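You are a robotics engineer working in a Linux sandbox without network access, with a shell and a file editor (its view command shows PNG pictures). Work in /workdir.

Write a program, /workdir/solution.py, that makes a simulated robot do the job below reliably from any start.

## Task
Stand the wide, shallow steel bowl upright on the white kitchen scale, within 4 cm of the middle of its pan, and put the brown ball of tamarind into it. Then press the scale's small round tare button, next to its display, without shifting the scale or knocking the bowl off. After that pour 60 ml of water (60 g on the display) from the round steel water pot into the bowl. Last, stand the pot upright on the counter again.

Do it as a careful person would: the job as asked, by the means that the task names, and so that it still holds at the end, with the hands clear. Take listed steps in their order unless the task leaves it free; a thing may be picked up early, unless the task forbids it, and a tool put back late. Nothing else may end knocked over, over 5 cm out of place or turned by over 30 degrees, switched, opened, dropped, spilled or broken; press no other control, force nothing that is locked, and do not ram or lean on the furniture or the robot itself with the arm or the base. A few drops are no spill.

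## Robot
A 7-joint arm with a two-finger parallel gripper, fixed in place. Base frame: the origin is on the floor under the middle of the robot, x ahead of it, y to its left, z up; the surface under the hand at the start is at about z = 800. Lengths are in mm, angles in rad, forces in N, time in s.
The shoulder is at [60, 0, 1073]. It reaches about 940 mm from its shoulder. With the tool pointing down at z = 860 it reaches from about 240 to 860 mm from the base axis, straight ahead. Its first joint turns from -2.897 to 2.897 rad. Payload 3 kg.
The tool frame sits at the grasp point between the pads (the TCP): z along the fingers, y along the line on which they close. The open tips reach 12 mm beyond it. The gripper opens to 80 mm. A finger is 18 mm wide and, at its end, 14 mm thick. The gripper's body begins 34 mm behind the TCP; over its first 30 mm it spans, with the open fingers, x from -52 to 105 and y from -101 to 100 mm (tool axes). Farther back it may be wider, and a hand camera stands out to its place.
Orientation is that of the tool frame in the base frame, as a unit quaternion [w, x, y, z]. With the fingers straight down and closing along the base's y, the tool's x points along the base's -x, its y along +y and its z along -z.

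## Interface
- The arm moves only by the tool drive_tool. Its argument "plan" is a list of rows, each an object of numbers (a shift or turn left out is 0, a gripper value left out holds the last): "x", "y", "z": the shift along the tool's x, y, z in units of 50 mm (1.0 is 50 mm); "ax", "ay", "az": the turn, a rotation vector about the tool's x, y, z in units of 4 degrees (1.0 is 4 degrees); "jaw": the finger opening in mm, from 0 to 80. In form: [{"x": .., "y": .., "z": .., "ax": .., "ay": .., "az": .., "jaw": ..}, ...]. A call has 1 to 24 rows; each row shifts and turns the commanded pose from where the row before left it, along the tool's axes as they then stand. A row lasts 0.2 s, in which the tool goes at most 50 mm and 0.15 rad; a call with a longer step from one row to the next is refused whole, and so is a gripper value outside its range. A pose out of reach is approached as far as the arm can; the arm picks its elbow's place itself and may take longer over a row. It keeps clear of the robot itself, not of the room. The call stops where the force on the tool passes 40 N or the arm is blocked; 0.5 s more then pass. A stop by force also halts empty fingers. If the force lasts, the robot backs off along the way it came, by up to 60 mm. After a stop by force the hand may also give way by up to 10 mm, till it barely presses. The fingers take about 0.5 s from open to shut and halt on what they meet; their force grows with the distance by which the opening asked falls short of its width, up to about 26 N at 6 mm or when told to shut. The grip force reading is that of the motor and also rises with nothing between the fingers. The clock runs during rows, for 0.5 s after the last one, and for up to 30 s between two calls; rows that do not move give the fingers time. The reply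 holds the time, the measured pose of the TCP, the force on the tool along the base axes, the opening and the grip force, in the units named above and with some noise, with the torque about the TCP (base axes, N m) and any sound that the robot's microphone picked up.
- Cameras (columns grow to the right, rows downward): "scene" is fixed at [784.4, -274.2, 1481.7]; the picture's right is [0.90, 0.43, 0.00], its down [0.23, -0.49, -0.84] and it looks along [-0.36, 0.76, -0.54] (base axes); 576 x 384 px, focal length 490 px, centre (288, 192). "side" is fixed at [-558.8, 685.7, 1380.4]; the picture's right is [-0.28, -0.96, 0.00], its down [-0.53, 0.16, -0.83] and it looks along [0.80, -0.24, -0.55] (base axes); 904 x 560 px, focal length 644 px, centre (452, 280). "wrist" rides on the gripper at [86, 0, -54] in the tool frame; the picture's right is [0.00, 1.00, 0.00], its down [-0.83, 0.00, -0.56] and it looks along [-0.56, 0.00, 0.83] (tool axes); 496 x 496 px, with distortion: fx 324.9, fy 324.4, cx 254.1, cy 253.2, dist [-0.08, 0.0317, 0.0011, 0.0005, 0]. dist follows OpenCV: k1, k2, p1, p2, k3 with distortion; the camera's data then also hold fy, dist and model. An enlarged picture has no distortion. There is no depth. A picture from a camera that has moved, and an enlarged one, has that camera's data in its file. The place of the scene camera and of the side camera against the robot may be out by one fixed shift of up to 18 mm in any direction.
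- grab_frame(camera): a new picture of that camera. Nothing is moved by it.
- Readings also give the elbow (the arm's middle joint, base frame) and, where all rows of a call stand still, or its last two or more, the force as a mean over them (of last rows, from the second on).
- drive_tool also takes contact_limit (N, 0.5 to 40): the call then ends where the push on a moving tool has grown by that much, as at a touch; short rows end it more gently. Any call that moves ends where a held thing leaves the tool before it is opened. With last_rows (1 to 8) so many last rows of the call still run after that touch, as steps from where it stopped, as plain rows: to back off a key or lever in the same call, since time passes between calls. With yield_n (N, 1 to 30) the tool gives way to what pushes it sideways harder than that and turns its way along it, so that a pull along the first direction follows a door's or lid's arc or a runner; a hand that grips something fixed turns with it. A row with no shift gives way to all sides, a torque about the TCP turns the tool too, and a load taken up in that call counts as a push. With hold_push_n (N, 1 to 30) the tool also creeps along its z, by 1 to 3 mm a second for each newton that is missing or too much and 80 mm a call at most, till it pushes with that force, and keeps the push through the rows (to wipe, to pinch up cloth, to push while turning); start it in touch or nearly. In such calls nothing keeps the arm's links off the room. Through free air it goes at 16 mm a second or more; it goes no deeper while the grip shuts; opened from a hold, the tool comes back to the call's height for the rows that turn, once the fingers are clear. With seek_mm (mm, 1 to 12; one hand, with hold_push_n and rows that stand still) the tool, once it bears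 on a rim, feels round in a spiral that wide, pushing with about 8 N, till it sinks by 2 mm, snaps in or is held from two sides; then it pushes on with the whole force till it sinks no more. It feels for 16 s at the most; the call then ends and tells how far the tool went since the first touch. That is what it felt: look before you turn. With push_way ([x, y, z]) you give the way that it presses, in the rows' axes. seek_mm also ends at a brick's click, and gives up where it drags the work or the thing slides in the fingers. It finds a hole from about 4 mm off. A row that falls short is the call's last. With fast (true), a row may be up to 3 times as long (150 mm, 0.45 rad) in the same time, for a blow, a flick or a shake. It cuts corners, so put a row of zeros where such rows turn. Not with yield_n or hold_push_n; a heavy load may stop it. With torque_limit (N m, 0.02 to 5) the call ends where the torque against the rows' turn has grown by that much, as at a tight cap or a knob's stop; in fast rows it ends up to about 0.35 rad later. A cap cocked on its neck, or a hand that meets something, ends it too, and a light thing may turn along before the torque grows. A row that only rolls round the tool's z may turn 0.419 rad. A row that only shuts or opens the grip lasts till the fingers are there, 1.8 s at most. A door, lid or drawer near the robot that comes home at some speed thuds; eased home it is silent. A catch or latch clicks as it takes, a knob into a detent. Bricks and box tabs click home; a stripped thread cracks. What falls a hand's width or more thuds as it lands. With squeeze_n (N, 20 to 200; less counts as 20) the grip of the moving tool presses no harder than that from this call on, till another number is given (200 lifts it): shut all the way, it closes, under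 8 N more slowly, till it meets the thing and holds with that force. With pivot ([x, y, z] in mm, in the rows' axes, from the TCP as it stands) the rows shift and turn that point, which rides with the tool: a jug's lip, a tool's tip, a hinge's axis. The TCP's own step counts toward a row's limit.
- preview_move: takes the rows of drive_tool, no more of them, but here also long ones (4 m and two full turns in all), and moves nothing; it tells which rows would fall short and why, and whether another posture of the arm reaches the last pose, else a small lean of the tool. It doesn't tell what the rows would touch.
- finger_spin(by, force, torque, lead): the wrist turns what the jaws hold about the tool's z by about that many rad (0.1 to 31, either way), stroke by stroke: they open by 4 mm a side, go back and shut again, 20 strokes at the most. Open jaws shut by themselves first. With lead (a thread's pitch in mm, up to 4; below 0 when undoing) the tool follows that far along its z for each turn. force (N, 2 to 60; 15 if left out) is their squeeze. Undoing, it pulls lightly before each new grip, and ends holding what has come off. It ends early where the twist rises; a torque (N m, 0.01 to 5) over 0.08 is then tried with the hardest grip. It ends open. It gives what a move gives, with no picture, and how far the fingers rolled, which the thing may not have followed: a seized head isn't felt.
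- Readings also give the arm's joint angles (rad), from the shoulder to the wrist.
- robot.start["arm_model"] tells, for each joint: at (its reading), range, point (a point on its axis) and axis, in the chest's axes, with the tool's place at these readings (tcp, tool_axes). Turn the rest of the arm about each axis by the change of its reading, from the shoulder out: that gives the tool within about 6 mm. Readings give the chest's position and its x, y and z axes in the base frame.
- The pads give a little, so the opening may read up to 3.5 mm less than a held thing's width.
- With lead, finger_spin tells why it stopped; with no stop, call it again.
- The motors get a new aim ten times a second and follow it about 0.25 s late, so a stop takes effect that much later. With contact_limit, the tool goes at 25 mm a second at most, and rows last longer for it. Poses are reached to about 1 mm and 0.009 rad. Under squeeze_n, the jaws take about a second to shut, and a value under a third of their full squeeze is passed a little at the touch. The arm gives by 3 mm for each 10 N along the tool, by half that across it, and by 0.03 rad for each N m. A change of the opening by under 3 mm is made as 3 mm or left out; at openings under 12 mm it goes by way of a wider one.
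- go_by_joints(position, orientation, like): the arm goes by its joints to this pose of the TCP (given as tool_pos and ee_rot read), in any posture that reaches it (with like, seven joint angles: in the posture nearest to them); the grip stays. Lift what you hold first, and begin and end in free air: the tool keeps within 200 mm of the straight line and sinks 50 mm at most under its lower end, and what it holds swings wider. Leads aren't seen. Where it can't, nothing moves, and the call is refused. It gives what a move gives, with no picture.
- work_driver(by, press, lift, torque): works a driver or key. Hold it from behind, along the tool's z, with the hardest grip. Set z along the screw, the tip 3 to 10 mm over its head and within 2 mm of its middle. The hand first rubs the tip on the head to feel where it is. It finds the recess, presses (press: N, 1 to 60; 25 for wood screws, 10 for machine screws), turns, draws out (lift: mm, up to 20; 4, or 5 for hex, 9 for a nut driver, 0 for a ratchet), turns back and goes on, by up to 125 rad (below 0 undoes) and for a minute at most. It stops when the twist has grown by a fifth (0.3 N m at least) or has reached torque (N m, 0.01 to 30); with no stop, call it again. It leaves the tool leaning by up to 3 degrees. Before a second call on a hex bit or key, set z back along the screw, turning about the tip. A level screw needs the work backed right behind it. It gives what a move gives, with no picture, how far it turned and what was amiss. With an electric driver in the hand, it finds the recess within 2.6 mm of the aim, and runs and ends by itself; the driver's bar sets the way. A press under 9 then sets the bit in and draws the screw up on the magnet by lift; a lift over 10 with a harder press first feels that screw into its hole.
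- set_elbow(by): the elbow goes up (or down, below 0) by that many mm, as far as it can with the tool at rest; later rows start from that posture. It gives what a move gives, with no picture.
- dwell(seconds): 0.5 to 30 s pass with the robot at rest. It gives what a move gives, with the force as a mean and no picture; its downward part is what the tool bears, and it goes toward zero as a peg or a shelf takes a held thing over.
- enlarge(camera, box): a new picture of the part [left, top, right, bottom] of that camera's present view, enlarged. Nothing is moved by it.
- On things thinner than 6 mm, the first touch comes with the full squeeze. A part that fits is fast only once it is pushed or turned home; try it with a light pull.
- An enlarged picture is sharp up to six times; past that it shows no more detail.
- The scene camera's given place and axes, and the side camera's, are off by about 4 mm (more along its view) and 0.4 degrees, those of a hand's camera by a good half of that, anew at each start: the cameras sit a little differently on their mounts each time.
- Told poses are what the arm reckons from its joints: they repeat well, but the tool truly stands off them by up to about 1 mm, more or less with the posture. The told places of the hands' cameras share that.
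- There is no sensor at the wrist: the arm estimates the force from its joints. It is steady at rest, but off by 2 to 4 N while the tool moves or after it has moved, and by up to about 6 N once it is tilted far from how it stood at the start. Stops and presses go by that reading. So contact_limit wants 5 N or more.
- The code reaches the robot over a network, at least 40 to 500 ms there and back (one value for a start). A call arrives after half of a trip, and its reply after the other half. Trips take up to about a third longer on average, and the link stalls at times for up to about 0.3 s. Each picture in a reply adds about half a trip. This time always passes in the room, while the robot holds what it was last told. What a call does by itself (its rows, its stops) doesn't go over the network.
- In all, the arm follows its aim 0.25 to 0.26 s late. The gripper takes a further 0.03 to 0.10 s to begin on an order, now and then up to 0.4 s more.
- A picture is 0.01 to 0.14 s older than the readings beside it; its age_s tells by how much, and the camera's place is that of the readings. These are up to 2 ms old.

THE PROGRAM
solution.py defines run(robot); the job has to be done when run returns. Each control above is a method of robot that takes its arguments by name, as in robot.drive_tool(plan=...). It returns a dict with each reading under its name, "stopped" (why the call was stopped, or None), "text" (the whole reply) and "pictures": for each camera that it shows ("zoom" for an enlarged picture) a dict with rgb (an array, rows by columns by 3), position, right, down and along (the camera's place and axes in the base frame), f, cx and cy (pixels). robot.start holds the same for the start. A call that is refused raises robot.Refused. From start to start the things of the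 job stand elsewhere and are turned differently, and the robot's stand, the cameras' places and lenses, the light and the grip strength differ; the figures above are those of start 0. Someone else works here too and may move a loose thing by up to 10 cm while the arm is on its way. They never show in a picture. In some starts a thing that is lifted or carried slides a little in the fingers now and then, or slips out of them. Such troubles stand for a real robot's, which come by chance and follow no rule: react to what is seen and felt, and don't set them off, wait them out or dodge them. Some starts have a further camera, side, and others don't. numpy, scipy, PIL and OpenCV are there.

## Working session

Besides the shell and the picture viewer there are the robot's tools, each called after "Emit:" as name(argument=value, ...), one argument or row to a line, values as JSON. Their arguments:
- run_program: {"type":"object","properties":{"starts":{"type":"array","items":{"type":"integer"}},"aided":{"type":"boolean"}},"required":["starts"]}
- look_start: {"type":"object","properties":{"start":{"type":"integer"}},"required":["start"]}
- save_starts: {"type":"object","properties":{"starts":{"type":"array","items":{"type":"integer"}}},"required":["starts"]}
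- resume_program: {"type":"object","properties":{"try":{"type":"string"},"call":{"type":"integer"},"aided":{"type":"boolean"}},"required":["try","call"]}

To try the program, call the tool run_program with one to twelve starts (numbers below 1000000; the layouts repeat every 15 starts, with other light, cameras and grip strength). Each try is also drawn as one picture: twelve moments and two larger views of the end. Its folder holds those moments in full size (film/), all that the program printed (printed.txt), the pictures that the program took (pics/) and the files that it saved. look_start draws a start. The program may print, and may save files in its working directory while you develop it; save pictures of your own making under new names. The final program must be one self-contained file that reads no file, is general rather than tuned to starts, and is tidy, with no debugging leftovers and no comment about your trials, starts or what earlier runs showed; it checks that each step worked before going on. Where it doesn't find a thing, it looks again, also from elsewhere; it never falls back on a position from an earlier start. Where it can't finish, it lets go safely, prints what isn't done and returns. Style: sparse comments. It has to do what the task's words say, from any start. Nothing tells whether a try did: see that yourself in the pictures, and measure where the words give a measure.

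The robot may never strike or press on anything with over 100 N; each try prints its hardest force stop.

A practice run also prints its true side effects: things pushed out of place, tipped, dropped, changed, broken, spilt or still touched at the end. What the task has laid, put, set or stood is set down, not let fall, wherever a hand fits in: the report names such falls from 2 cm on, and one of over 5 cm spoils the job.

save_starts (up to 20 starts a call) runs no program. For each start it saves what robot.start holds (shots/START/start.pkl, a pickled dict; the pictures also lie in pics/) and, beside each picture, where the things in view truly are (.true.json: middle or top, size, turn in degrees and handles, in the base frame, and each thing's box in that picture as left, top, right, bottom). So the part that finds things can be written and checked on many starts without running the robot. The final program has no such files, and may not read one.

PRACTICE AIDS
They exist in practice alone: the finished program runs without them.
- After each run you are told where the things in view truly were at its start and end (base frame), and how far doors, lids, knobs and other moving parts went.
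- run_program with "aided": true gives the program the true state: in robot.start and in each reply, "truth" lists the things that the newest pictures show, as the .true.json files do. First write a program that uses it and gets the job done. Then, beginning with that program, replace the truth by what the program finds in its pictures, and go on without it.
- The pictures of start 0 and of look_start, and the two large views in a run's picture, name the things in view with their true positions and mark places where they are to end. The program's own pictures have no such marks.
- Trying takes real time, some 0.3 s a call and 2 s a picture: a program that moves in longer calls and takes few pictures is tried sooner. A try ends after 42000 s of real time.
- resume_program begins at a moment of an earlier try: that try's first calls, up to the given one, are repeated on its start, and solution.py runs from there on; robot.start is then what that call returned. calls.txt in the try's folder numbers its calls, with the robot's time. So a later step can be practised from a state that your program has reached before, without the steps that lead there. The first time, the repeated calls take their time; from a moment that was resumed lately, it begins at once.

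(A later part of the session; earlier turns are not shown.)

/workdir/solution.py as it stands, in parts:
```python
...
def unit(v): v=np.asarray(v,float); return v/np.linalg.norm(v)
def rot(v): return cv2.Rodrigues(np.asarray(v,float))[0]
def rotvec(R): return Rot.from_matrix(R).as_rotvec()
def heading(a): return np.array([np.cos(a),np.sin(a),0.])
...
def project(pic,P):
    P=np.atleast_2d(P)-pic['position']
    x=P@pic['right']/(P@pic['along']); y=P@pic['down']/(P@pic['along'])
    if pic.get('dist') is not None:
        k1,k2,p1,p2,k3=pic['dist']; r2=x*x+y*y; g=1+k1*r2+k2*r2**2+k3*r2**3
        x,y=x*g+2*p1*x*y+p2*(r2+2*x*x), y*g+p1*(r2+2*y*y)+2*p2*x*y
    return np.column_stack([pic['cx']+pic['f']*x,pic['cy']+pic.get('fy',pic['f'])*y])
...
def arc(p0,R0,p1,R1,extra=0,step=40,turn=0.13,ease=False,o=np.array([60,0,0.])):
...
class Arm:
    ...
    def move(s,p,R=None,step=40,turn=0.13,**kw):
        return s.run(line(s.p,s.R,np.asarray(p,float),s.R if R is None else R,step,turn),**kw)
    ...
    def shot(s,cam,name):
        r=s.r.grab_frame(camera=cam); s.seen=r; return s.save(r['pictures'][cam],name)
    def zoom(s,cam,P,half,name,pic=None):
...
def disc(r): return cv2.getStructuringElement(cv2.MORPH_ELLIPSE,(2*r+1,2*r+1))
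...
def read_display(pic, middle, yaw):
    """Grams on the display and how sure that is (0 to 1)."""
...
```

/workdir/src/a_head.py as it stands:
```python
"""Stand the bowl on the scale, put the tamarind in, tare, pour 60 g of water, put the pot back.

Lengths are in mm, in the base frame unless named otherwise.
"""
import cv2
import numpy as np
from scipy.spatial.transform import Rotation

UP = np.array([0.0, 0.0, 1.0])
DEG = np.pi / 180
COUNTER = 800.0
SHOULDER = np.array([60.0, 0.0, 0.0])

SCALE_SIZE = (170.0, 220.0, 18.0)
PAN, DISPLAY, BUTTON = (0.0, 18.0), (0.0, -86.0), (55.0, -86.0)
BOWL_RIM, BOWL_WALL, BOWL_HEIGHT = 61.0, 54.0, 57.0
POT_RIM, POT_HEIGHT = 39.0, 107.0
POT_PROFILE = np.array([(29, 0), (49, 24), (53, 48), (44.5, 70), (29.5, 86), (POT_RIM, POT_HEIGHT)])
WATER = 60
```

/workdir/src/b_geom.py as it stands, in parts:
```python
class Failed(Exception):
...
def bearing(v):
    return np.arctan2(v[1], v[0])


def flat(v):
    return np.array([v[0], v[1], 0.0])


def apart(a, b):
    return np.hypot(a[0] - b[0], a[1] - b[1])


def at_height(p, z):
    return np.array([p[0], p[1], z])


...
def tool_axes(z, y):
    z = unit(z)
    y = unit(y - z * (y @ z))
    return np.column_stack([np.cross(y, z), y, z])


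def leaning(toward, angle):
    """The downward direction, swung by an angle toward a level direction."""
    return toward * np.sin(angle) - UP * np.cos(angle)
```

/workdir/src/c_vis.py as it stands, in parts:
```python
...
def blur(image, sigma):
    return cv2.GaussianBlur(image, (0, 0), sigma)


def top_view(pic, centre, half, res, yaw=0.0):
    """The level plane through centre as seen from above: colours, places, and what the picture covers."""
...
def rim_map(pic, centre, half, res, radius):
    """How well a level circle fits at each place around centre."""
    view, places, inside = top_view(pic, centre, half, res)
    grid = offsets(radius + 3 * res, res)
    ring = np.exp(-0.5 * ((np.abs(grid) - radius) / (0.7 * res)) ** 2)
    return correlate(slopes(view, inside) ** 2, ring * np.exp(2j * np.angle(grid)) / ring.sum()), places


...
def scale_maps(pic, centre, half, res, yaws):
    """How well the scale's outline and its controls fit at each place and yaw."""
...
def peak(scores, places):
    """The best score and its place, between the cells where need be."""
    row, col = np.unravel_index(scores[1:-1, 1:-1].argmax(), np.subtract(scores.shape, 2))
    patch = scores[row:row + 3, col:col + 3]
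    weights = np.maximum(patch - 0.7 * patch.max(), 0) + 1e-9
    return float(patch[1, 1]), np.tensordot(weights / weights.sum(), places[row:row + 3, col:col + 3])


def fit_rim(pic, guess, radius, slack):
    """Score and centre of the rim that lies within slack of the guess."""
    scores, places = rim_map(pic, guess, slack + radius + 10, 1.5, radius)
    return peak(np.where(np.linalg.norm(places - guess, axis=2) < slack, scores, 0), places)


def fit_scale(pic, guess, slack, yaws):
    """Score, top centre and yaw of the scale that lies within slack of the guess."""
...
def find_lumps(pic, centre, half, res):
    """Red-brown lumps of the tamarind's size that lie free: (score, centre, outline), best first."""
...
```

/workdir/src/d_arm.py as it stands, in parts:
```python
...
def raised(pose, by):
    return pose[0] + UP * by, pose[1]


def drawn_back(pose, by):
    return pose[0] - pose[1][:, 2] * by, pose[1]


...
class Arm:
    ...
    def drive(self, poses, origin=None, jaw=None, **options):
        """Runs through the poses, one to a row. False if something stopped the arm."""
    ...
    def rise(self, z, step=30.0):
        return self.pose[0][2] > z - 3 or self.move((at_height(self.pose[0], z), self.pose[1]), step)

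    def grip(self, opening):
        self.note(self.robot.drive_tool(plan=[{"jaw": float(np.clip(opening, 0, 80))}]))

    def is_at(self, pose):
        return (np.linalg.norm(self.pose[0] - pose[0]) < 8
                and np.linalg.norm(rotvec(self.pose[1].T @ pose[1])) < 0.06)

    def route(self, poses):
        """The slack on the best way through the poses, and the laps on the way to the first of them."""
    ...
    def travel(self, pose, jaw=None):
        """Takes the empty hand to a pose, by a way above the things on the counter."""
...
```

```bash
cd /workdir && cat >> src/a_head.py <<'EOF'
RIMS = {"bowl": (BOWL_RIM - 1, BOWL_HEIGHT), "pot": (POT_RIM, POT_HEIGHT)}
BULK = {"bowl": (BOWL_RIM, BOWL_HEIGHT), "pot": (POT_PROFILE[:, 0].max(), POT_HEIGHT), "tamarind": (25.0, 30.0)}

CLEAR_HEIGHT = COUNTER + 150
HAND = np.array([(x, y, z) for x, wide in ((-52, 101), (0, 101), (50, 101), (105, 40))
                 for y in np.linspace(-wide, wide, 5) for z in (-34, -64)])
OPEN_FINGERS = np.array([(x, side * y, z) for x in (-9, 9) for side in (1, -1) for y, z in ((50, 12), (61, -20))])

# The display's figures, as bitmaps of 16 by 27 cells of 0.75 mm.
EOF
cat font.txt >> src/a_head.py; echo >> src/a_head.py
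python3 - <<'EOF'
s=open('/workdir/src/a_head.py').read().replace('WATER = 60\n\nRIMS','WATER = 60\nRIMS'); open('/workdir/src/a_head.py','w').write(s)
EOF
cat > src/e_eyes.py <<'EOF'

class Eyes:
    def __init__(self, robot, arm):
        self.robot, self.arm = robot, arm
        self.first, self.first_pose = robot.start["pictures"], arm.pose
        self.fixed = [camera for camera in ("scene", "side") if camera in self.first]
        self.shifts = {}

    def corrected(self, camera, pic):
        return {**pic, "position": np.array(pic["position"]) + self.shifts.get(camera, 0)}

    def grab(self, camera="wrist"):
        return self.corrected(camera, self.robot.grab_frame(camera=camera)["pictures"][camera])

    def enlarge(self, camera, centre, half):
        pic = self.corrected(camera, self.first[camera])
        if camera == "wrist":
            (p0, r0), (p1, r1) = self.first_pose, self.arm.pose
            pic.update({axis: r1 @ r0.T @ pic[axis] for axis in ("right", "down", "along")},
                       position=p1 + r1 @ r0.T @ (pic["position"] - p0))
        middle, size = project(pic, centre), pic["rgb"].shape[1::-1]
        if (middle < 10).any() or (middle > np.subtract(size, 10)).any():
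            return None
        pixels = half * pic["f"] / ((centre - pic["position"]) @ pic["along"])
        box = np.clip([middle - pixels, middle + pixels], 0, size).ravel()
        return self.corrected(camera, self.robot.enlarge(camera=camera, box=[int(v) for v in box])["pictures"]["zoom"])

    def calibrate(self, scale, yaw):
        """Shifts the fixed cameras so that they agree with the wrist camera on where the scale is."""
        for camera in self.fixed:
            if camera not in self.shifts:
                score, seen, _ = fit_scale(self.grab(camera), scale, 55, [yaw])
                if score > 0.45:
                    self.shifts[camera] = scale - seen

    def grams(self, display, yaw):
        """What the display shows, or None where no camera can read it."""
        for camera in ["wrist", *self.shifts]:
            pic = self.enlarge(camera, display, 60)
            if pic is not None:
                grams, fit, shift = read_display(pic, display, yaw)
                # text that stands off to the right has its first figure hidden
                if fit > 0.75 and shift < 4.5:
                    return grams
        return None


def doubt(pic, place):
    """How far off a place may be as a picture shows it."""
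    if pic.get("dist") is not None:
        return 8.0
    return 22 / unit(pic["position"] - place)[2]


def within_reach(places):
    return np.abs(np.hypot(*np.moveaxis(places - SHOULDER, -1, 0)[:2]) - 570) < 350


def likely_places(name, pics, count=3):
    """Places on the counter where the pictures together suggest the thing, best first."""
    middle, half = at_height(SHOULDER + [300, 0, 0], COUNTER), (640, 930)
    if name == "tamarind":
        lumps = [(score / doubt(pic, place), place) for pic in pics
                 for score, place, _ in find_lumps(pic, middle + UP * 15, half, 2.5) if within_reach(place)]
        found = []
        for _, place in sorted(lumps, key=lambda lump: -lump[0]):
            if all(apart(place, other) > 70 for other in found):
                found.append(at_height(place, COUNTER))
        return found[:count]
    total = 0
    for pic in pics:
        if name == "scale":
            res = 6.0
            maps, places = scale_maps(pic, middle + UP * SCALE_SIZE[2], half, res, np.arange(0, 360, 8) * DEG)
            scores = maps.max(0)
        else:
            res = 2.5
            scores, places = rim_map(pic, middle + UP * RIMS[name][1], half, res, RIMS[name][0])
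        slack = min(doubt(pic, middle), 45)
        scores = np.maximum(scores - 0.35, 0) * (2 if slack < 10 else 1)
        total = total + cv2.dilate(scores, disc(int(slack / res))) + 0.1 * scores
    total *= within_reach(places)
    found = []
    while len(found) < count and total.max() > 0.1:
        found.append(at_height(places.reshape(-1, 3)[total.argmax()], COUNTER))
        total *= np.hypot(*np.moveaxis(places - found[-1], -1, 0)[:2]) > 70
    return found

EOF
cat > src/f_job.py <<'EOF'

# Grasps

def bowl_grasp(foot, out, hand):
    """A pinch on the wall, on the side that out points to."""
    return foot + out * BOWL_WALL + UP * (BOWL_HEIGHT - 11), tool_axes(leaning(-out, 8 * DEG), out * hand)


def pot_grasp(foot, spout, hand):
    """A pinch along the flared rim, across from the side that is to pour."""
    return foot - spout * 33 + UP * (POT_HEIGHT - 8.2), tool_axes(leaning(spout, 22 * DEG), spout * hand)


def pouring(bowl, spout, hand, tilt, inset=20.0, clear=10.0):
    """The pose that tilts the pot with its lip over the bowl, as low as the bowl's rim allows."""
    tip, lip = rot(np.cross(UP, spout) * tilt * DEG), spout * POT_RIM + UP * POT_HEIGHT
    z, angle = np.meshgrid(np.linspace(0, POT_HEIGHT, 108), np.linspace(0, 2 * np.pi, 72))
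    radius = np.interp(z, POT_PROFILE[:, 1], POT_PROFILE[:, 0])
    wall = np.stack([radius * np.cos(angle), radius * np.sin(angle), z], -1).reshape(-1, 3)
    wall = (wall - lip) @ tip.T - spout * inset
    beside = np.maximum(0, np.abs(np.hypot(wall[:, 0], wall[:, 1]) - (BOWL_RIM - 4)) - 4)
    near = beside < clear
    height = BOWL_HEIGHT + (np.sqrt(clear ** 2 - beside[near] ** 2) - wall[near, 2]).max()
    p, r = pot_grasp(-lip, spout, hand)
    return bowl - spout * inset + UP * height + tip @ p, tip @ r


def turn_between(a, b):
    return np.linalg.norm(rotvec(a[1].T @ b[1]))


def swung(vector, start, end):
    """A direction carried round the shoulder from one place to another."""
    return rot(UP * (bearing(end - SHOULDER) - bearing(start - SHOULDER))) @ vector


class Job:
    def __init__(self, robot):
        self.robot = robot
        self.arm = Arm(robot)
        self.eyes = Eyes(robot, self.arm)
        self.where, self.leads = {}, {}
        self.yaw = self.outline = self.held = self.tipping = None
        self.tilt = 0.0
        self.pressed = self.poured = False
        self.todo = ["stand the bowl on the scale", "put the tamarind in", "tare", "pour the water",
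                     "stand the pot back"]

    # Finding things

    def on_scale(self, spot):
        return self.where["scale"] + UP * SCALE_SIZE[2] + rot(UP * self.yaw) @ [*spot, 0]

    def off_scale(self, points):
        """Level distance from the scale's edge, negative above it."""
        local = (points - self.where["scale"]) @ rot(UP * self.yaw)
        return (np.abs(local[..., :2]) - np.divide(SCALE_SIZE[:2], 2)).max(-1)

    def survey(self, around, angles):
        """Pictures from high up, at some bearings either side of a place."""
        middle = bearing(around - SHOULDER)
        bearings = np.clip(middle + np.array(angles) * DEG, -125 * DEG, 125 * DEG)
        pics = []
        for angle in bearings if bearing(self.arm.pose[0] - SHOULDER) < middle else bearings[::-1]:
            out = heading(angle)
            self.arm.travel((SHOULDER + out * 440 + UP * (COUNTER + 380), tool_axes(-UP, np.cross(UP, out))), 80)
            pics.append(self.eyes.grab())
        return pics + [self.eyes.grab(camera) for camera in self.eyes.fixed]

    def look_round(self):
        pics = list(self.eyes.first.values())
        around = (likely_places("scale", pics) + [self.arm.pose[0]])[0]
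        pics += self.survey(around, (-35, 0, 30))
        for name in ("scale", *BULK):
            self.leads[name] = likely_places(name, pics)
            if self.leads[name]:
                self.where[name] = self.leads[name].pop(0)

    def guesses(self, name):
        """Places to look for a thing: where it was, then what new views suggest."""
        around = self.where.get(name, self.where.get("scale", self.arm.pose[0]))
        if name in self.where:
            yield around
        for angles in ((0,), (-20, 20), (-70, -35, 0, 35, 70)):
            yield from likely_places(name, self.survey(around, angles), 2)
        yield from self.leads[name]
        raise Failed(f"the {name} was not found")

    def spot(self, name, pic, guess, slack):
        """Updates where a thing stands, if the picture shows it within slack of the guess."""
        foot = None
        if name == "scale":
            yaws = np.arange(0, 360, 6) * DEG
            score, top, yaw = fit_scale(pic, at_height(guess, COUNTER + SCALE_SIZE[2]), slack, yaws)
            if score > 0.45:
                foot, self.yaw = at_height(top, COUNTER), yaw
        elif name == "tamarind":
            for floor in (COUNTER, COUNTER + SCALE_SIZE[2]):
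                for _, middle, outline in find_lumps(pic, at_height(guess, floor + 15), slack + 60, 1.0):
                    if foot is None and apart(middle, guess) < slack and (floor > COUNTER) == (self.off_scale(middle) < 0):
                        foot, self.outline = at_height(middle, floor), outline
        else:
            radius, height = RIMS[name]
            floors = [COUNTER] + [COUNTER + SCALE_SIZE[2]] * (name == "bowl")
            fits = [fit_rim(pic, at_height(guess, floor + height), radius, slack) for floor in floors]
            score, rim = max(fits, key=lambda fit: fit[0])
            if score > 0.45:
                foot = rim - UP * height
        if foot is not None:
            self.where[name] = foot
        return foot is not None

    def inspect(self):
        """Looks at the scale from above its display."""
        for guess in self.guesses("scale"):
            for _ in range(3):
                ahead = unit(flat(guess - SHOULDER)) if self.yaw is None else heading(self.yaw + np.pi / 2)
                pose = at_height(guess - ahead * 60, COUNTER + 230), tool_axes(-UP, np.cross(UP, ahead))
                self.arm.travel(pose, 80)
                pic = self.eyes.grab()
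                if not self.spot("scale", pic, guess, 130):
                    break
                if apart(self.where["scale"], guess) < 25 and ahead @ heading(self.yaw + np.pi / 2) > 0.9:
                    self.eyes.calibrate(self.on_scale((0, 0)), self.yaw)
                    return pic
                guess = self.where["scale"]

    def weigh(self):
        return self.eyes.grams(self.on_scale(DISPLAY), self.yaw)

    # Handling things

    def clearance(self, pose, points=HAND):
        points = pose[0] + points @ pose[1].T
        gaps = [points[:, 2] - COUNTER, np.maximum(self.off_scale(points), points[:, 2] - COUNTER - SCALE_SIZE[2])]
        for name in RIMS:
            if name in self.where:
                x, y, z = (points - self.where[name]).T
                gaps.append(np.maximum(np.hypot(x, y) - BULK[name][0], z - BULK[name][1]))
        return np.min(gaps)

    def choose(self, options, what):
        """Of (cost, poses, ...) options, the cheapest that the arm can go through with the hand clear."""
        best, best_merit = None, 0
        for option in sorted(options, key=lambda option: option[0]):
            merit = min(self.clearance(pose) for pose in option[1]) / 8
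            if merit > best_merit:
                merit = min(merit, self.arm.route(option[1])[0] / 0.15)
            if merit >= 1:
                return option[1:]
            if merit > best_merit:
                best, best_merit = option[1:], merit
        if best is None:
            raise Failed(f"the hand cannot get at the {what}")
        return best

    def close_in(self, name, planner, opening):
        """Brings the open hand to the planner's grasp, watching the thing on the way. None if it met something."""
        for guess in self.guesses(name):
            self.where[name] = guess
            for _ in range(4):
                self.arm.travel(planner()[0][0], opening)
                if not self.spot(name, self.eyes.grab(), self.where[name], 130):
                    break
                plan, place = planner(), self.where[name]
                hover, near, grasp = plan[0][:3]
                if apart(hover[0], self.arm.pose[0]) > 20 or turn_between(hover, self.arm.pose) > 0.3:
                    continue
                if not self.arm.move(near):
                    return None
                if self.spot(name, self.eyes.grab(), place, 25) and apart(self.where[name], place) < 9:
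                    self.where[name] = place
                    return plan if self.arm.move(grasp, 10, contact_limit=12) else None

    def holds(self):
        if self.held == "tamarind":
            kept = self.arm.squeeze > 1.0 and self.arm.gap > 20
        else:
            kept = 1.2 < self.arm.gap < 10
        if not kept:
            self.where[self.held] = at_height(self.arm.pose[0], COUNTER)
            self.held = None
        return kept

    def carry(self, pose, pace=0.6):
        """Takes the held thing to a pose. False if it has left the fingers."""
        for _ in range(3):
            arrived = self.arm.drive(arc(self.arm.pose, pose, pace=pace, ease=True))
            if not self.holds():
                return False
            if arrived and self.arm.is_at(pose):
                return True
        raise Failed(f"the {self.held} cannot be carried on ({self.arm.stopped})")

    def headroom(self, start, end, name):
        """How high above the counter a thing has to be carried from one place to another."""
        room = 48.0
        for p, _ in arc((start, np.eye(3)), (end, np.eye(3)), pace=0.5):
            for other in RIMS:
                foot = self.where.get(other)
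                if other != name and foot is not None and apart(p, foot) < BULK[name][0] + BULK[other][0] + 25:
                    room = max(room, foot[2] + BULK[other][1] + 15 - COUNTER)
        return room

    def set_down(self, pose):
        """Lowers the held thing till it stands, at about the pose, and lets go."""
        self.arm.move(raised(pose, 14), 8, contact_limit=8)
        heights = []
        for _ in range(3):
            if not self.holds():
                break
            self.arm.move(raised(pose, -26), 2, contact_limit=6)
            heights.append(self.arm.pose[0][2])
            if heights[-1] < pose[0][2] + 4 or np.ptp(heights[-2:]) < 1.5 < len(heights):
                break
        self.let_go()

    def let_go(self):
        self.arm.grip(self.arm.gap + 6 if self.arm.gap > 20 else 28)
        self.held = None
        self.arm.move(drawn_back(self.arm.pose, 50), 12)

    def follow_scale(self):
        """Checks with the hand full that the scale lies where it did. True if it does."""
        top = self.on_scale((0, 0))
        pics = [self.eyes.grab(camera) for camera in ["wrist", *self.eyes.shifts]]
        yaws = self.yaw + np.arange(-40, 41, 4) * DEG
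        total = 0
        for pic in pics:
            maps, places = scale_maps(pic, top, 290, 4.0, yaws)
            total = total + np.maximum(maps, 0) ** 2
        distance = np.linalg.norm(places - top, axis=2)
        total *= distance < 130
        best = total.max((1, 2)).argmax()
        score, centre = peak(total[best], places)
        if score < 0.2 or score < 1.5 * total[len(yaws) // 2][distance < 10].max():
            return True
        self.where["scale"], self.yaw = at_height(centre, COUNTER), yaws[best]
        return False

    # The steps

    def plan_bowl(self):
        foot, pan = self.where["bowl"], self.on_scale(PAN)
        options = []
        for angle in np.arange(0, 360, 20) * DEG:
            for hand in (1, -1):
                out = heading(angle)
                grasp, place = bowl_grasp(foot, out, hand), bowl_grasp(pan, swung(out, foot, pan), hand)
                cost = turn_between(grasp, self.arm.pose) + grasp[1][:, 0] @ unit(flat(foot - SHOULDER))
                options.append((cost, [raised(grasp, 130), raised(grasp, 40), grasp, place]))
        return self.choose(options, "bowl")

    def move_bowl(self):
        plan = self.close_in("bowl", self.plan_bowl, 40)
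        if plan is None:
            return
        grasp, place = plan[0][2:]
        foot, pan = self.where["bowl"], self.on_scale(PAN)
        self.arm.grip(0)
        self.held = "bowl"
        level = COUNTER + self.headroom(foot, pan, "bowl")
        if not (self.holds() and self.carry(raised(grasp, level - foot[2]))):
            return self.let_go()
        for _ in range(3):
            place, pan = (place[0] + self.on_scale(PAN) - pan, place[1]), self.on_scale(PAN)
            if not self.carry(raised(place, level - pan[2])):
                return self.let_go()
            if self.follow_scale():
                break
        self.where["bowl"] = pan
        self.set_down(place)

    def plan_tamarind(self):
        foot, bowl = self.where["tamarind"], self.where["bowl"]
        options = []
        for angle in np.arange(0, 360, 15) * DEG:
            across = heading(angle)
            span = np.array([-22, 22]) if self.outline is None else self.outline @ across
            middle = foot + across * (span.max() + span.min()) / 2
            drop = bowl + UP * 34, tool_axes(-UP, swung(across, foot, bowl))
            for lean in (0, 12, 22, 32):
                axes = tool_axes(leaning(np.cross(UP, across), lean * DEG), across)
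                grasp = middle + UP * 12 - axes[:, 2] * 9, axes
                if self.clearance(grasp, OPEN_FINGERS) > 1:
                    cost = np.ptp(span) + lean / 4 + turn_between(grasp, self.arm.pose)
                    poses = [drawn_back(grasp, 140), drawn_back(grasp, 50), grasp, raised(grasp, 95),
                             raised(drop, 65), drop]
                    options.append((cost, poses, np.ptp(span)))
        return self.choose(options, "tamarind")

    def pinch(self, width):
        """Closes by small steps to a light grip. Gives the opening at which the fingers touch."""
        opening = width + 7
        while opening > 22:
            self.arm.grip(opening)
            if self.arm.squeeze > 1.2:
                touch = opening + self.arm.squeeze / 1.8
                if self.arm.squeeze < 3.5:
                    self.arm.grip(opening + 3.5)
                    self.arm.grip(touch - 2.8)
                return touch
            opening -= 3.05
        return None

    def move_tamarind(self):
        plan = self.close_in("tamarind", self.plan_tamarind, 70)
        touch = plan and self.pinch(plan[1])
        if not touch:
            return
        self.held = "tamarind"
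        lifted, above, drop = plan[0][3:]
        bowl = self.where["bowl"]
        if not self.carry(lifted):
            return self.let_go()
        for _ in range(3):
            shift = flat(self.where["bowl"] - bowl)
            if not self.carry((above[0] + shift, above[1])):
                return self.let_go()
            before = self.where["bowl"]
            if self.spot("bowl", self.eyes.grab(), before, 130) and apart(self.where["bowl"], before) < 10:
                break
        # the fingers thicken upward, so a wide grip has to stay higher to open inside the bowl
        height = drop[0][2] + np.clip(3 * (touch - 46), 0, 9)
        self.arm.move((at_height(self.where["bowl"], height), drop[1]), 10, contact_limit=8)
        self.arm.grip(touch + 2.5)
        self.held = None
        self.arm.rise(height + 70, 12)

    def has_tamarind(self, pic):
        view, places, _ = top_view(pic, self.where["bowl"] + UP * 22, 45, 1.0)
        view = blur(view, 1.5)
        red = (view[..., 0] - view[..., 1]) / (view.sum(2) + 30)
        return (red > 0.07).sum() > 400

    def press_tare(self):
        button = self.on_scale(BUTTON) + UP * 3
        away = unit(flat(button - self.where["bowl"]))
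        options = []
        for turn in (0, 20, -20, 40, -40):
            out = rot(UP * turn * DEG) @ away
            axes = tool_axes(leaning(-out, 13 * DEG), np.cross(out, UP))
            touch = button - out * 3 - axes[:, 2] * 12, axes
            options.append((abs(turn), [raised(touch, 110), raised(touch, 14), touch]))
        hover, near, touch = self.choose(options, "tare button")[0]
        self.arm.travel(hover, 0)
        if self.follow_scale() and self.arm.move(near, 20):
            self.arm.move(raised(touch, -7), 1.5, contact_limit=7)
            self.pressed = True
        self.arm.move(hover, 20)

    def plan_pot(self):
        foot, bowl = self.where["pot"], self.where["bowl"]
        # the hand leans toward the robot and the scale, where the counter is known to be free
        outward = unit(unit(flat(foot - SHOULDER)) + unit(flat(foot - bowl)))
        options = []
        for hand in (1, -1):
            for aside in (30, 40):
                # from this side the wrist camera sees the display past the pot
                spout = heading(self.yaw + (90 + hand * aside) * DEG)
                pour = [pouring(bowl, spout, hand, tilt) for tilt in (0, 45, 80)]
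                for angle in np.arange(0, 360, 15) * DEG:
                    grasp = pot_grasp(foot, heading(angle), hand)
                    turn = turn_between(grasp, pour[0])
                    cost = 0.5 * turn - heading(angle) @ outward + (aside - 30) / 10 + 0.1 * turn_between(grasp, self.arm.pose)
                    poses = [drawn_back(grasp, 110), drawn_back(grasp, 40), grasp, raised(grasp, 90), *pour]
                    if turn < 2.6:
                        options.append((cost, poses, angle, hand, spout))
        return self.choose(options, "pot")

    def take_pot(self):
        plan = self.close_in("pot", self.plan_pot, 30)
        if plan is None:
            return None
        _, angle, hand, spout = plan
        # a grip that stays wider than the wall is thick sits askew, so try beside it
        for turn in (0, 17, -15):
            grasp = pot_grasp(self.where["pot"], heading(angle + turn * DEG), hand)
            if turn:
                self.arm.grip(24)
                self.arm.move(grasp, 5)
            self.arm.grip(0)
            if self.arm.gap < 3.7:
                break
        self.held = "pot"
        return grasp, spout, hand

    def add_water(self):
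        taken = self.take_pot()
        if taken is None:
            return
        self.pot_home, spout, hand = taken
        foot = self.where["pot"]
        level = self.where["bowl"][2] + BOWL_HEIGHT + 22
        if not (self.holds() and self.carry(raised(self.pot_home, level - foot[2]), 0.4)):
            return self.let_go()
        start = pouring(self.where["bowl"], spout, hand, 0)
        if not self.carry(raised(start, 12), 0.4):
            return self.let_go()
        bowl = self.where["bowl"]
        if self.follow_scale() and self.spot("bowl", self.eyes.grab(), bowl, 130) and apart(self.where["bowl"], bowl) < 8:
            self.tipping = lambda tilt: pouring(bowl, spout, hand, tilt)
            if self.carry(start, 0.4):
                self.pour()
        self.return_pot()

    def tip(self, *legs):
        """Tilts the pot through legs of (degrees, rows)."""
        origin, tilts = self.tipping(self.tilt), []
        for end, rows in legs:
            tilts += list(np.linspace(self.tilt, end, rows + 1)[1:])
            self.tilt = end
        if not self.arm.drive([self.tipping(tilt) for tilt in tilts], origin) or not self.holds():
            raise Failed(f"the pour was cut short ({self.arm.stopped})")

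    def settled_grams(self, wait):
        readings = []
        for _ in range(5):
            self.robot.dwell(seconds=wait)
            grams = self.weigh()
            if grams is not None:
                readings.append(grams)
                if len(readings) > 1 and abs(readings[-1] - readings[-2]) <= 1:
                    return grams
        raise Failed("the display cannot be read")

    def pour(self):
        self.tip((39, 13), (43, 2), (45, 3))
        before = grams = self.settled_grams(0.5)
        enough = min(15, (WATER - before) / 4)
        step = 2.5 if before < 20 else 0.7
        self.poured = True
        while grams is not None and grams - before < enough:
            if self.tilt > 88:
                raise Failed("the pot gives no more water")
            self.tip((self.tilt + step, 3))
            grams = self.weigh()
        top = self.tilt
        self.tip((top - 7, 6))
        grams = self.settled_grams(3)
        # the display lags behind running water, so the rest goes in by doses
        while grams < WATER - 1:
            if top > 88:
                raise Failed("the pot gives no more water")
            missing = WATER - grams
            top += np.clip((missing - 4) / 18, 0.1, 1.3)
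            self.tip((top, 5), (top, 5), (top - 7, 5))
            grams = self.settled_grams(2.5)

    def return_pot(self):
        if self.held != "pot":
            return self.let_go()
        if self.tilt > 0:
            self.tip((0, int(self.tilt / 3) + 1))
        level = max(self.arm.pose[0][2] + 12 * (self.tipping is not None), self.pot_home[0][2] + 60)
        self.tipping = None
        above = at_height(self.pot_home[0], level), self.pot_home[1]
        if not (self.carry((at_height(self.arm.pose[0], level), self.arm.pose[1]), 0.4) and self.carry(above, 0.4)):
            return self.let_go()
        self.set_down(self.pot_home)
        self.arm.move(drawn_back(self.arm.pose, 60))

    def pot_stands(self):
        if self.spot("pot", self.eyes.grab(), self.where["pot"], 130):
            return True
        for guess in self.guesses("pot"):
            self.where["pot"] = guess
            self.arm.travel(self.plan_pot()[0][0], 30)
            if self.spot("pot", self.eyes.grab(), guess, 130):
                return True

    def next_step(self):
        """Looks at the scale and gives the first step that is still to do."""
        pic = self.inspect()
        pan = self.on_scale(PAN)
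        if not (self.spot("bowl", pic, pan, 130) and apart(self.where["bowl"], pan) < 25
                and self.where["bowl"][2] > COUNTER + 5):
            return 0
        if not (self.poured or self.has_tamarind(pic)):
            return 1
        grams = self.settled_grams(1)
        if not self.poured and not (self.pressed and grams <= 1):
            return 2
        if grams > WATER + 5:
            print(f"Too much water: the display shows {grams} g.")
        return 3 if grams < WATER - 3 else None

    def do(self):
        self.look_round()
        steps = [self.move_bowl, self.move_tamarind, self.press_tare, self.add_water]
        tries = [0] * len(steps)
        while True:
            self.step = self.next_step()
            if self.step is None:
                return
            tries[self.step] += 1
            if tries[self.step] > 5:
                raise Failed("it did not work in five tries")
            steps[self.step]()
            if self.step == 3:
                self.pot_stands()


def run(robot):
    job = Job(robot)
    try:
        job.do()
    except (Failed, robot.Refused) as trouble:
        print("Not done:", trouble)
EOF
cat > src/z_dev.py <<'EOF'

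# ---- development hooks ----
import pickle as _pk, time as _time
np.set_printoptions(precision=1, suppress=True, linewidth=200)
_T = {}; _N = [0]; _NAMES = {"bowl": "steel small bowl", "pot": "steel water pot", "tamarind": "tamarind pulp", "scale": "kitchen scale"}
_now = [0]; _last = [None]
def LOG(*a): print(f"{_now[0]:6.1f}", *a, file=open("log.txt", "a"))
def _r(v): return np.round(np.asarray(v, float), 2).tolist() if v is not None else None
class _Spy:
    def __init__(s, r): s._r = r; s.start = r.start; s.Refused = r.Refused; s._see(r.start, "start"); s.calls = 0
    def _see(s, rep, name):
        for t in rep.get("truth", []): _T[t["name"]] = t
        _now[0] = rep.get("time", _now[0])
        for cam, pic in rep.get("pictures", {}).items():
            _N[0] += 1; _last[0] = f"p{_N[0]:03d}_{cam}"
            _pk.dump({**pic, "truth": dict(_T)}, open(_last[0] + ".pkl", "wb"))
    def __getattr__(s, name):
        def call(**kw):
            s.calls += 1
            try: rep = getattr(s._r, name)(**kw)
            except s.Refused as e: LOG("REFUSED", name, e); raise
            s._see(rep, name)
            if name in ("drive_tool", "go_by_joints"):
                heard = [l for l in rep["text"].split("\n") if "heard" in l]
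                LOG(f"  #{s.calls}", name[:5], len(kw.get("plan", [])), np.array(rep["tool_pos"]), "gap", rep["finger_gap"], rep["finger_force"], "F", rep["ft_force"], "q", np.array(rep["joint angles"]), ("STOP " + rep["stopped"]) if rep["stopped"] else "", *heard)
            return rep
        return call
def _wrap(owner, name, show):
    f = owner[name] if isinstance(owner, dict) else getattr(owner, name)
    def g(*a, **k):
        out = f(*a, **k); show(out, *a); return out
    owner.__setitem__(name, g) if isinstance(owner, dict) else setattr(owner, name, g)
def _err(name, p):
    t = _T.get(_NAMES[name]); return "" if t is None or p is None else f"err {(np.array(p) - t['centre'])[:2]}"
_wrap(globals(), "fit_rim", lambda o, pic, g, r, sl: LOG("    rim", _last[0], r, round(o[0], 2), o[1]))
_wrap(globals(), "fit_scale", lambda o, *a: LOG("    fit_scale", _last[0], round(o[0], 2), o[1], round(o[2] / DEG, 1)))
_wrap(globals(), "read_display", lambda o, *a: LOG("    read", _last[0], _r(o)))
_wrap(globals(), "likely_places", lambda o, n, *a: LOG("likely", n, [p[:2] for p in o], _err(n, o[0]) if o else ""))
_wrap(Job, "spot", lambda o, s, n, *a: LOG("spot", n, _last[0], o, s.where.get(n), _err(n, s.where.get(n))))
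_wrap(Job, "next_step", lambda o, s: LOG("NEXT", o))
_wrap(Job, "follow_scale", lambda o, s: LOG("follow", o))
_wrap(Job, "has_tamarind", lambda o, *a: LOG("has_tamarind", o))
_wrap(Job, "pinch", lambda o, s, w: LOG("pinch", round(w, 1), o))
_wrap(Job, "tip", lambda o, s, *l: LOG("tip", _r([x[0] for x in l])))
_wrap(Job, "settled_grams", lambda o, *a: LOG("GRAMS", o))
_run = run
def run(robot):
    try: _run(_Spy(robot))
    except Exception:
        import traceback; LOG(traceback.format_exc()); raise
EOF
cat > build.sh <<'EOF'
cd /workdir; cat src/[a-f]_*.py > final.py; if [ "$1" = final ]; then cp final.py solution.py; else cat final.py src/z_dev.py > solution.py; fi; python3 -c "import solution"
EOF
sh build.sh; wc -l final.py
```

```text
1020 final.py
```

Emit:
run_program(
  starts=[0],
  aided=true,
)

```text
start 0: the program ran to its end; ended at 221 s after 145 calls; force stops 0; side effects: none; picture: runs/014_start0/film.png
truly, at the start (base frame, mm): steel small bowl middle [104.0, 604.0, 829.0], turned -64.0 degrees; kitchen scale pan top [359.0, 526.0, 818.0], turned 0.0 degrees; tamarind pulp middle [175.0, 711.0, 812.0], turned 143.0 degrees; kitchen scale tare button middle [414.0, 422.0, 819.0], slid to -0.0 (shut 0.0, open 2.0); steel water pot middle [628.0, 279.0, 854.0], turned 161.0 degrees; granite counter top [382.0, 523.0, 800.0], turned -45.0 degrees; kitchen scale middle [359.0, 508.0, 809.0], turned 0.0 degrees
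truly, at the end (base frame, mm): steel small bowl middle [357.0, 520.0, 847.0], turned -92.0 degrees; kitchen scale pan top [359.0, 526.0, 818.0], turned 0.0 degrees; tamarind pulp middle [357.0, 523.0, 834.0], turned 124.0 degrees; kitchen scale tare button middle [414.0, 422.0, 819.0], slid to -0.0 (shut 0.0, open 2.0); steel water pot middle [625.0, 273.0, 854.0], turned 159.0 degrees; granite counter top [382.0, 523.0, 800.0], turned -45.0 degrees; kitchen scale middle [359.0, 508.0, 809.0], turned 0.0 degrees
truly, parts that move: kitchen scale tare button slides from 0 (shut) to 2 (open) mm: -0 at the start, -0 to 1.5 on the way, -0 at the end; sink side top drawer slides from 0 (shut) to 368 (open) mm: 0 at the start, 0 to 0 on the way, 0 at the end; big burner knob turns from 0 (shut) to 180 (open) degrees: 0 at the start, 0 to 0 on the way, 0 at the end; stove side top drawer slides from 0 (shut) to 368 (open) mm: 0 at the start, 0 to 0 on the way, 0 at the end
Not done: the hand cannot get at the tamarind
```

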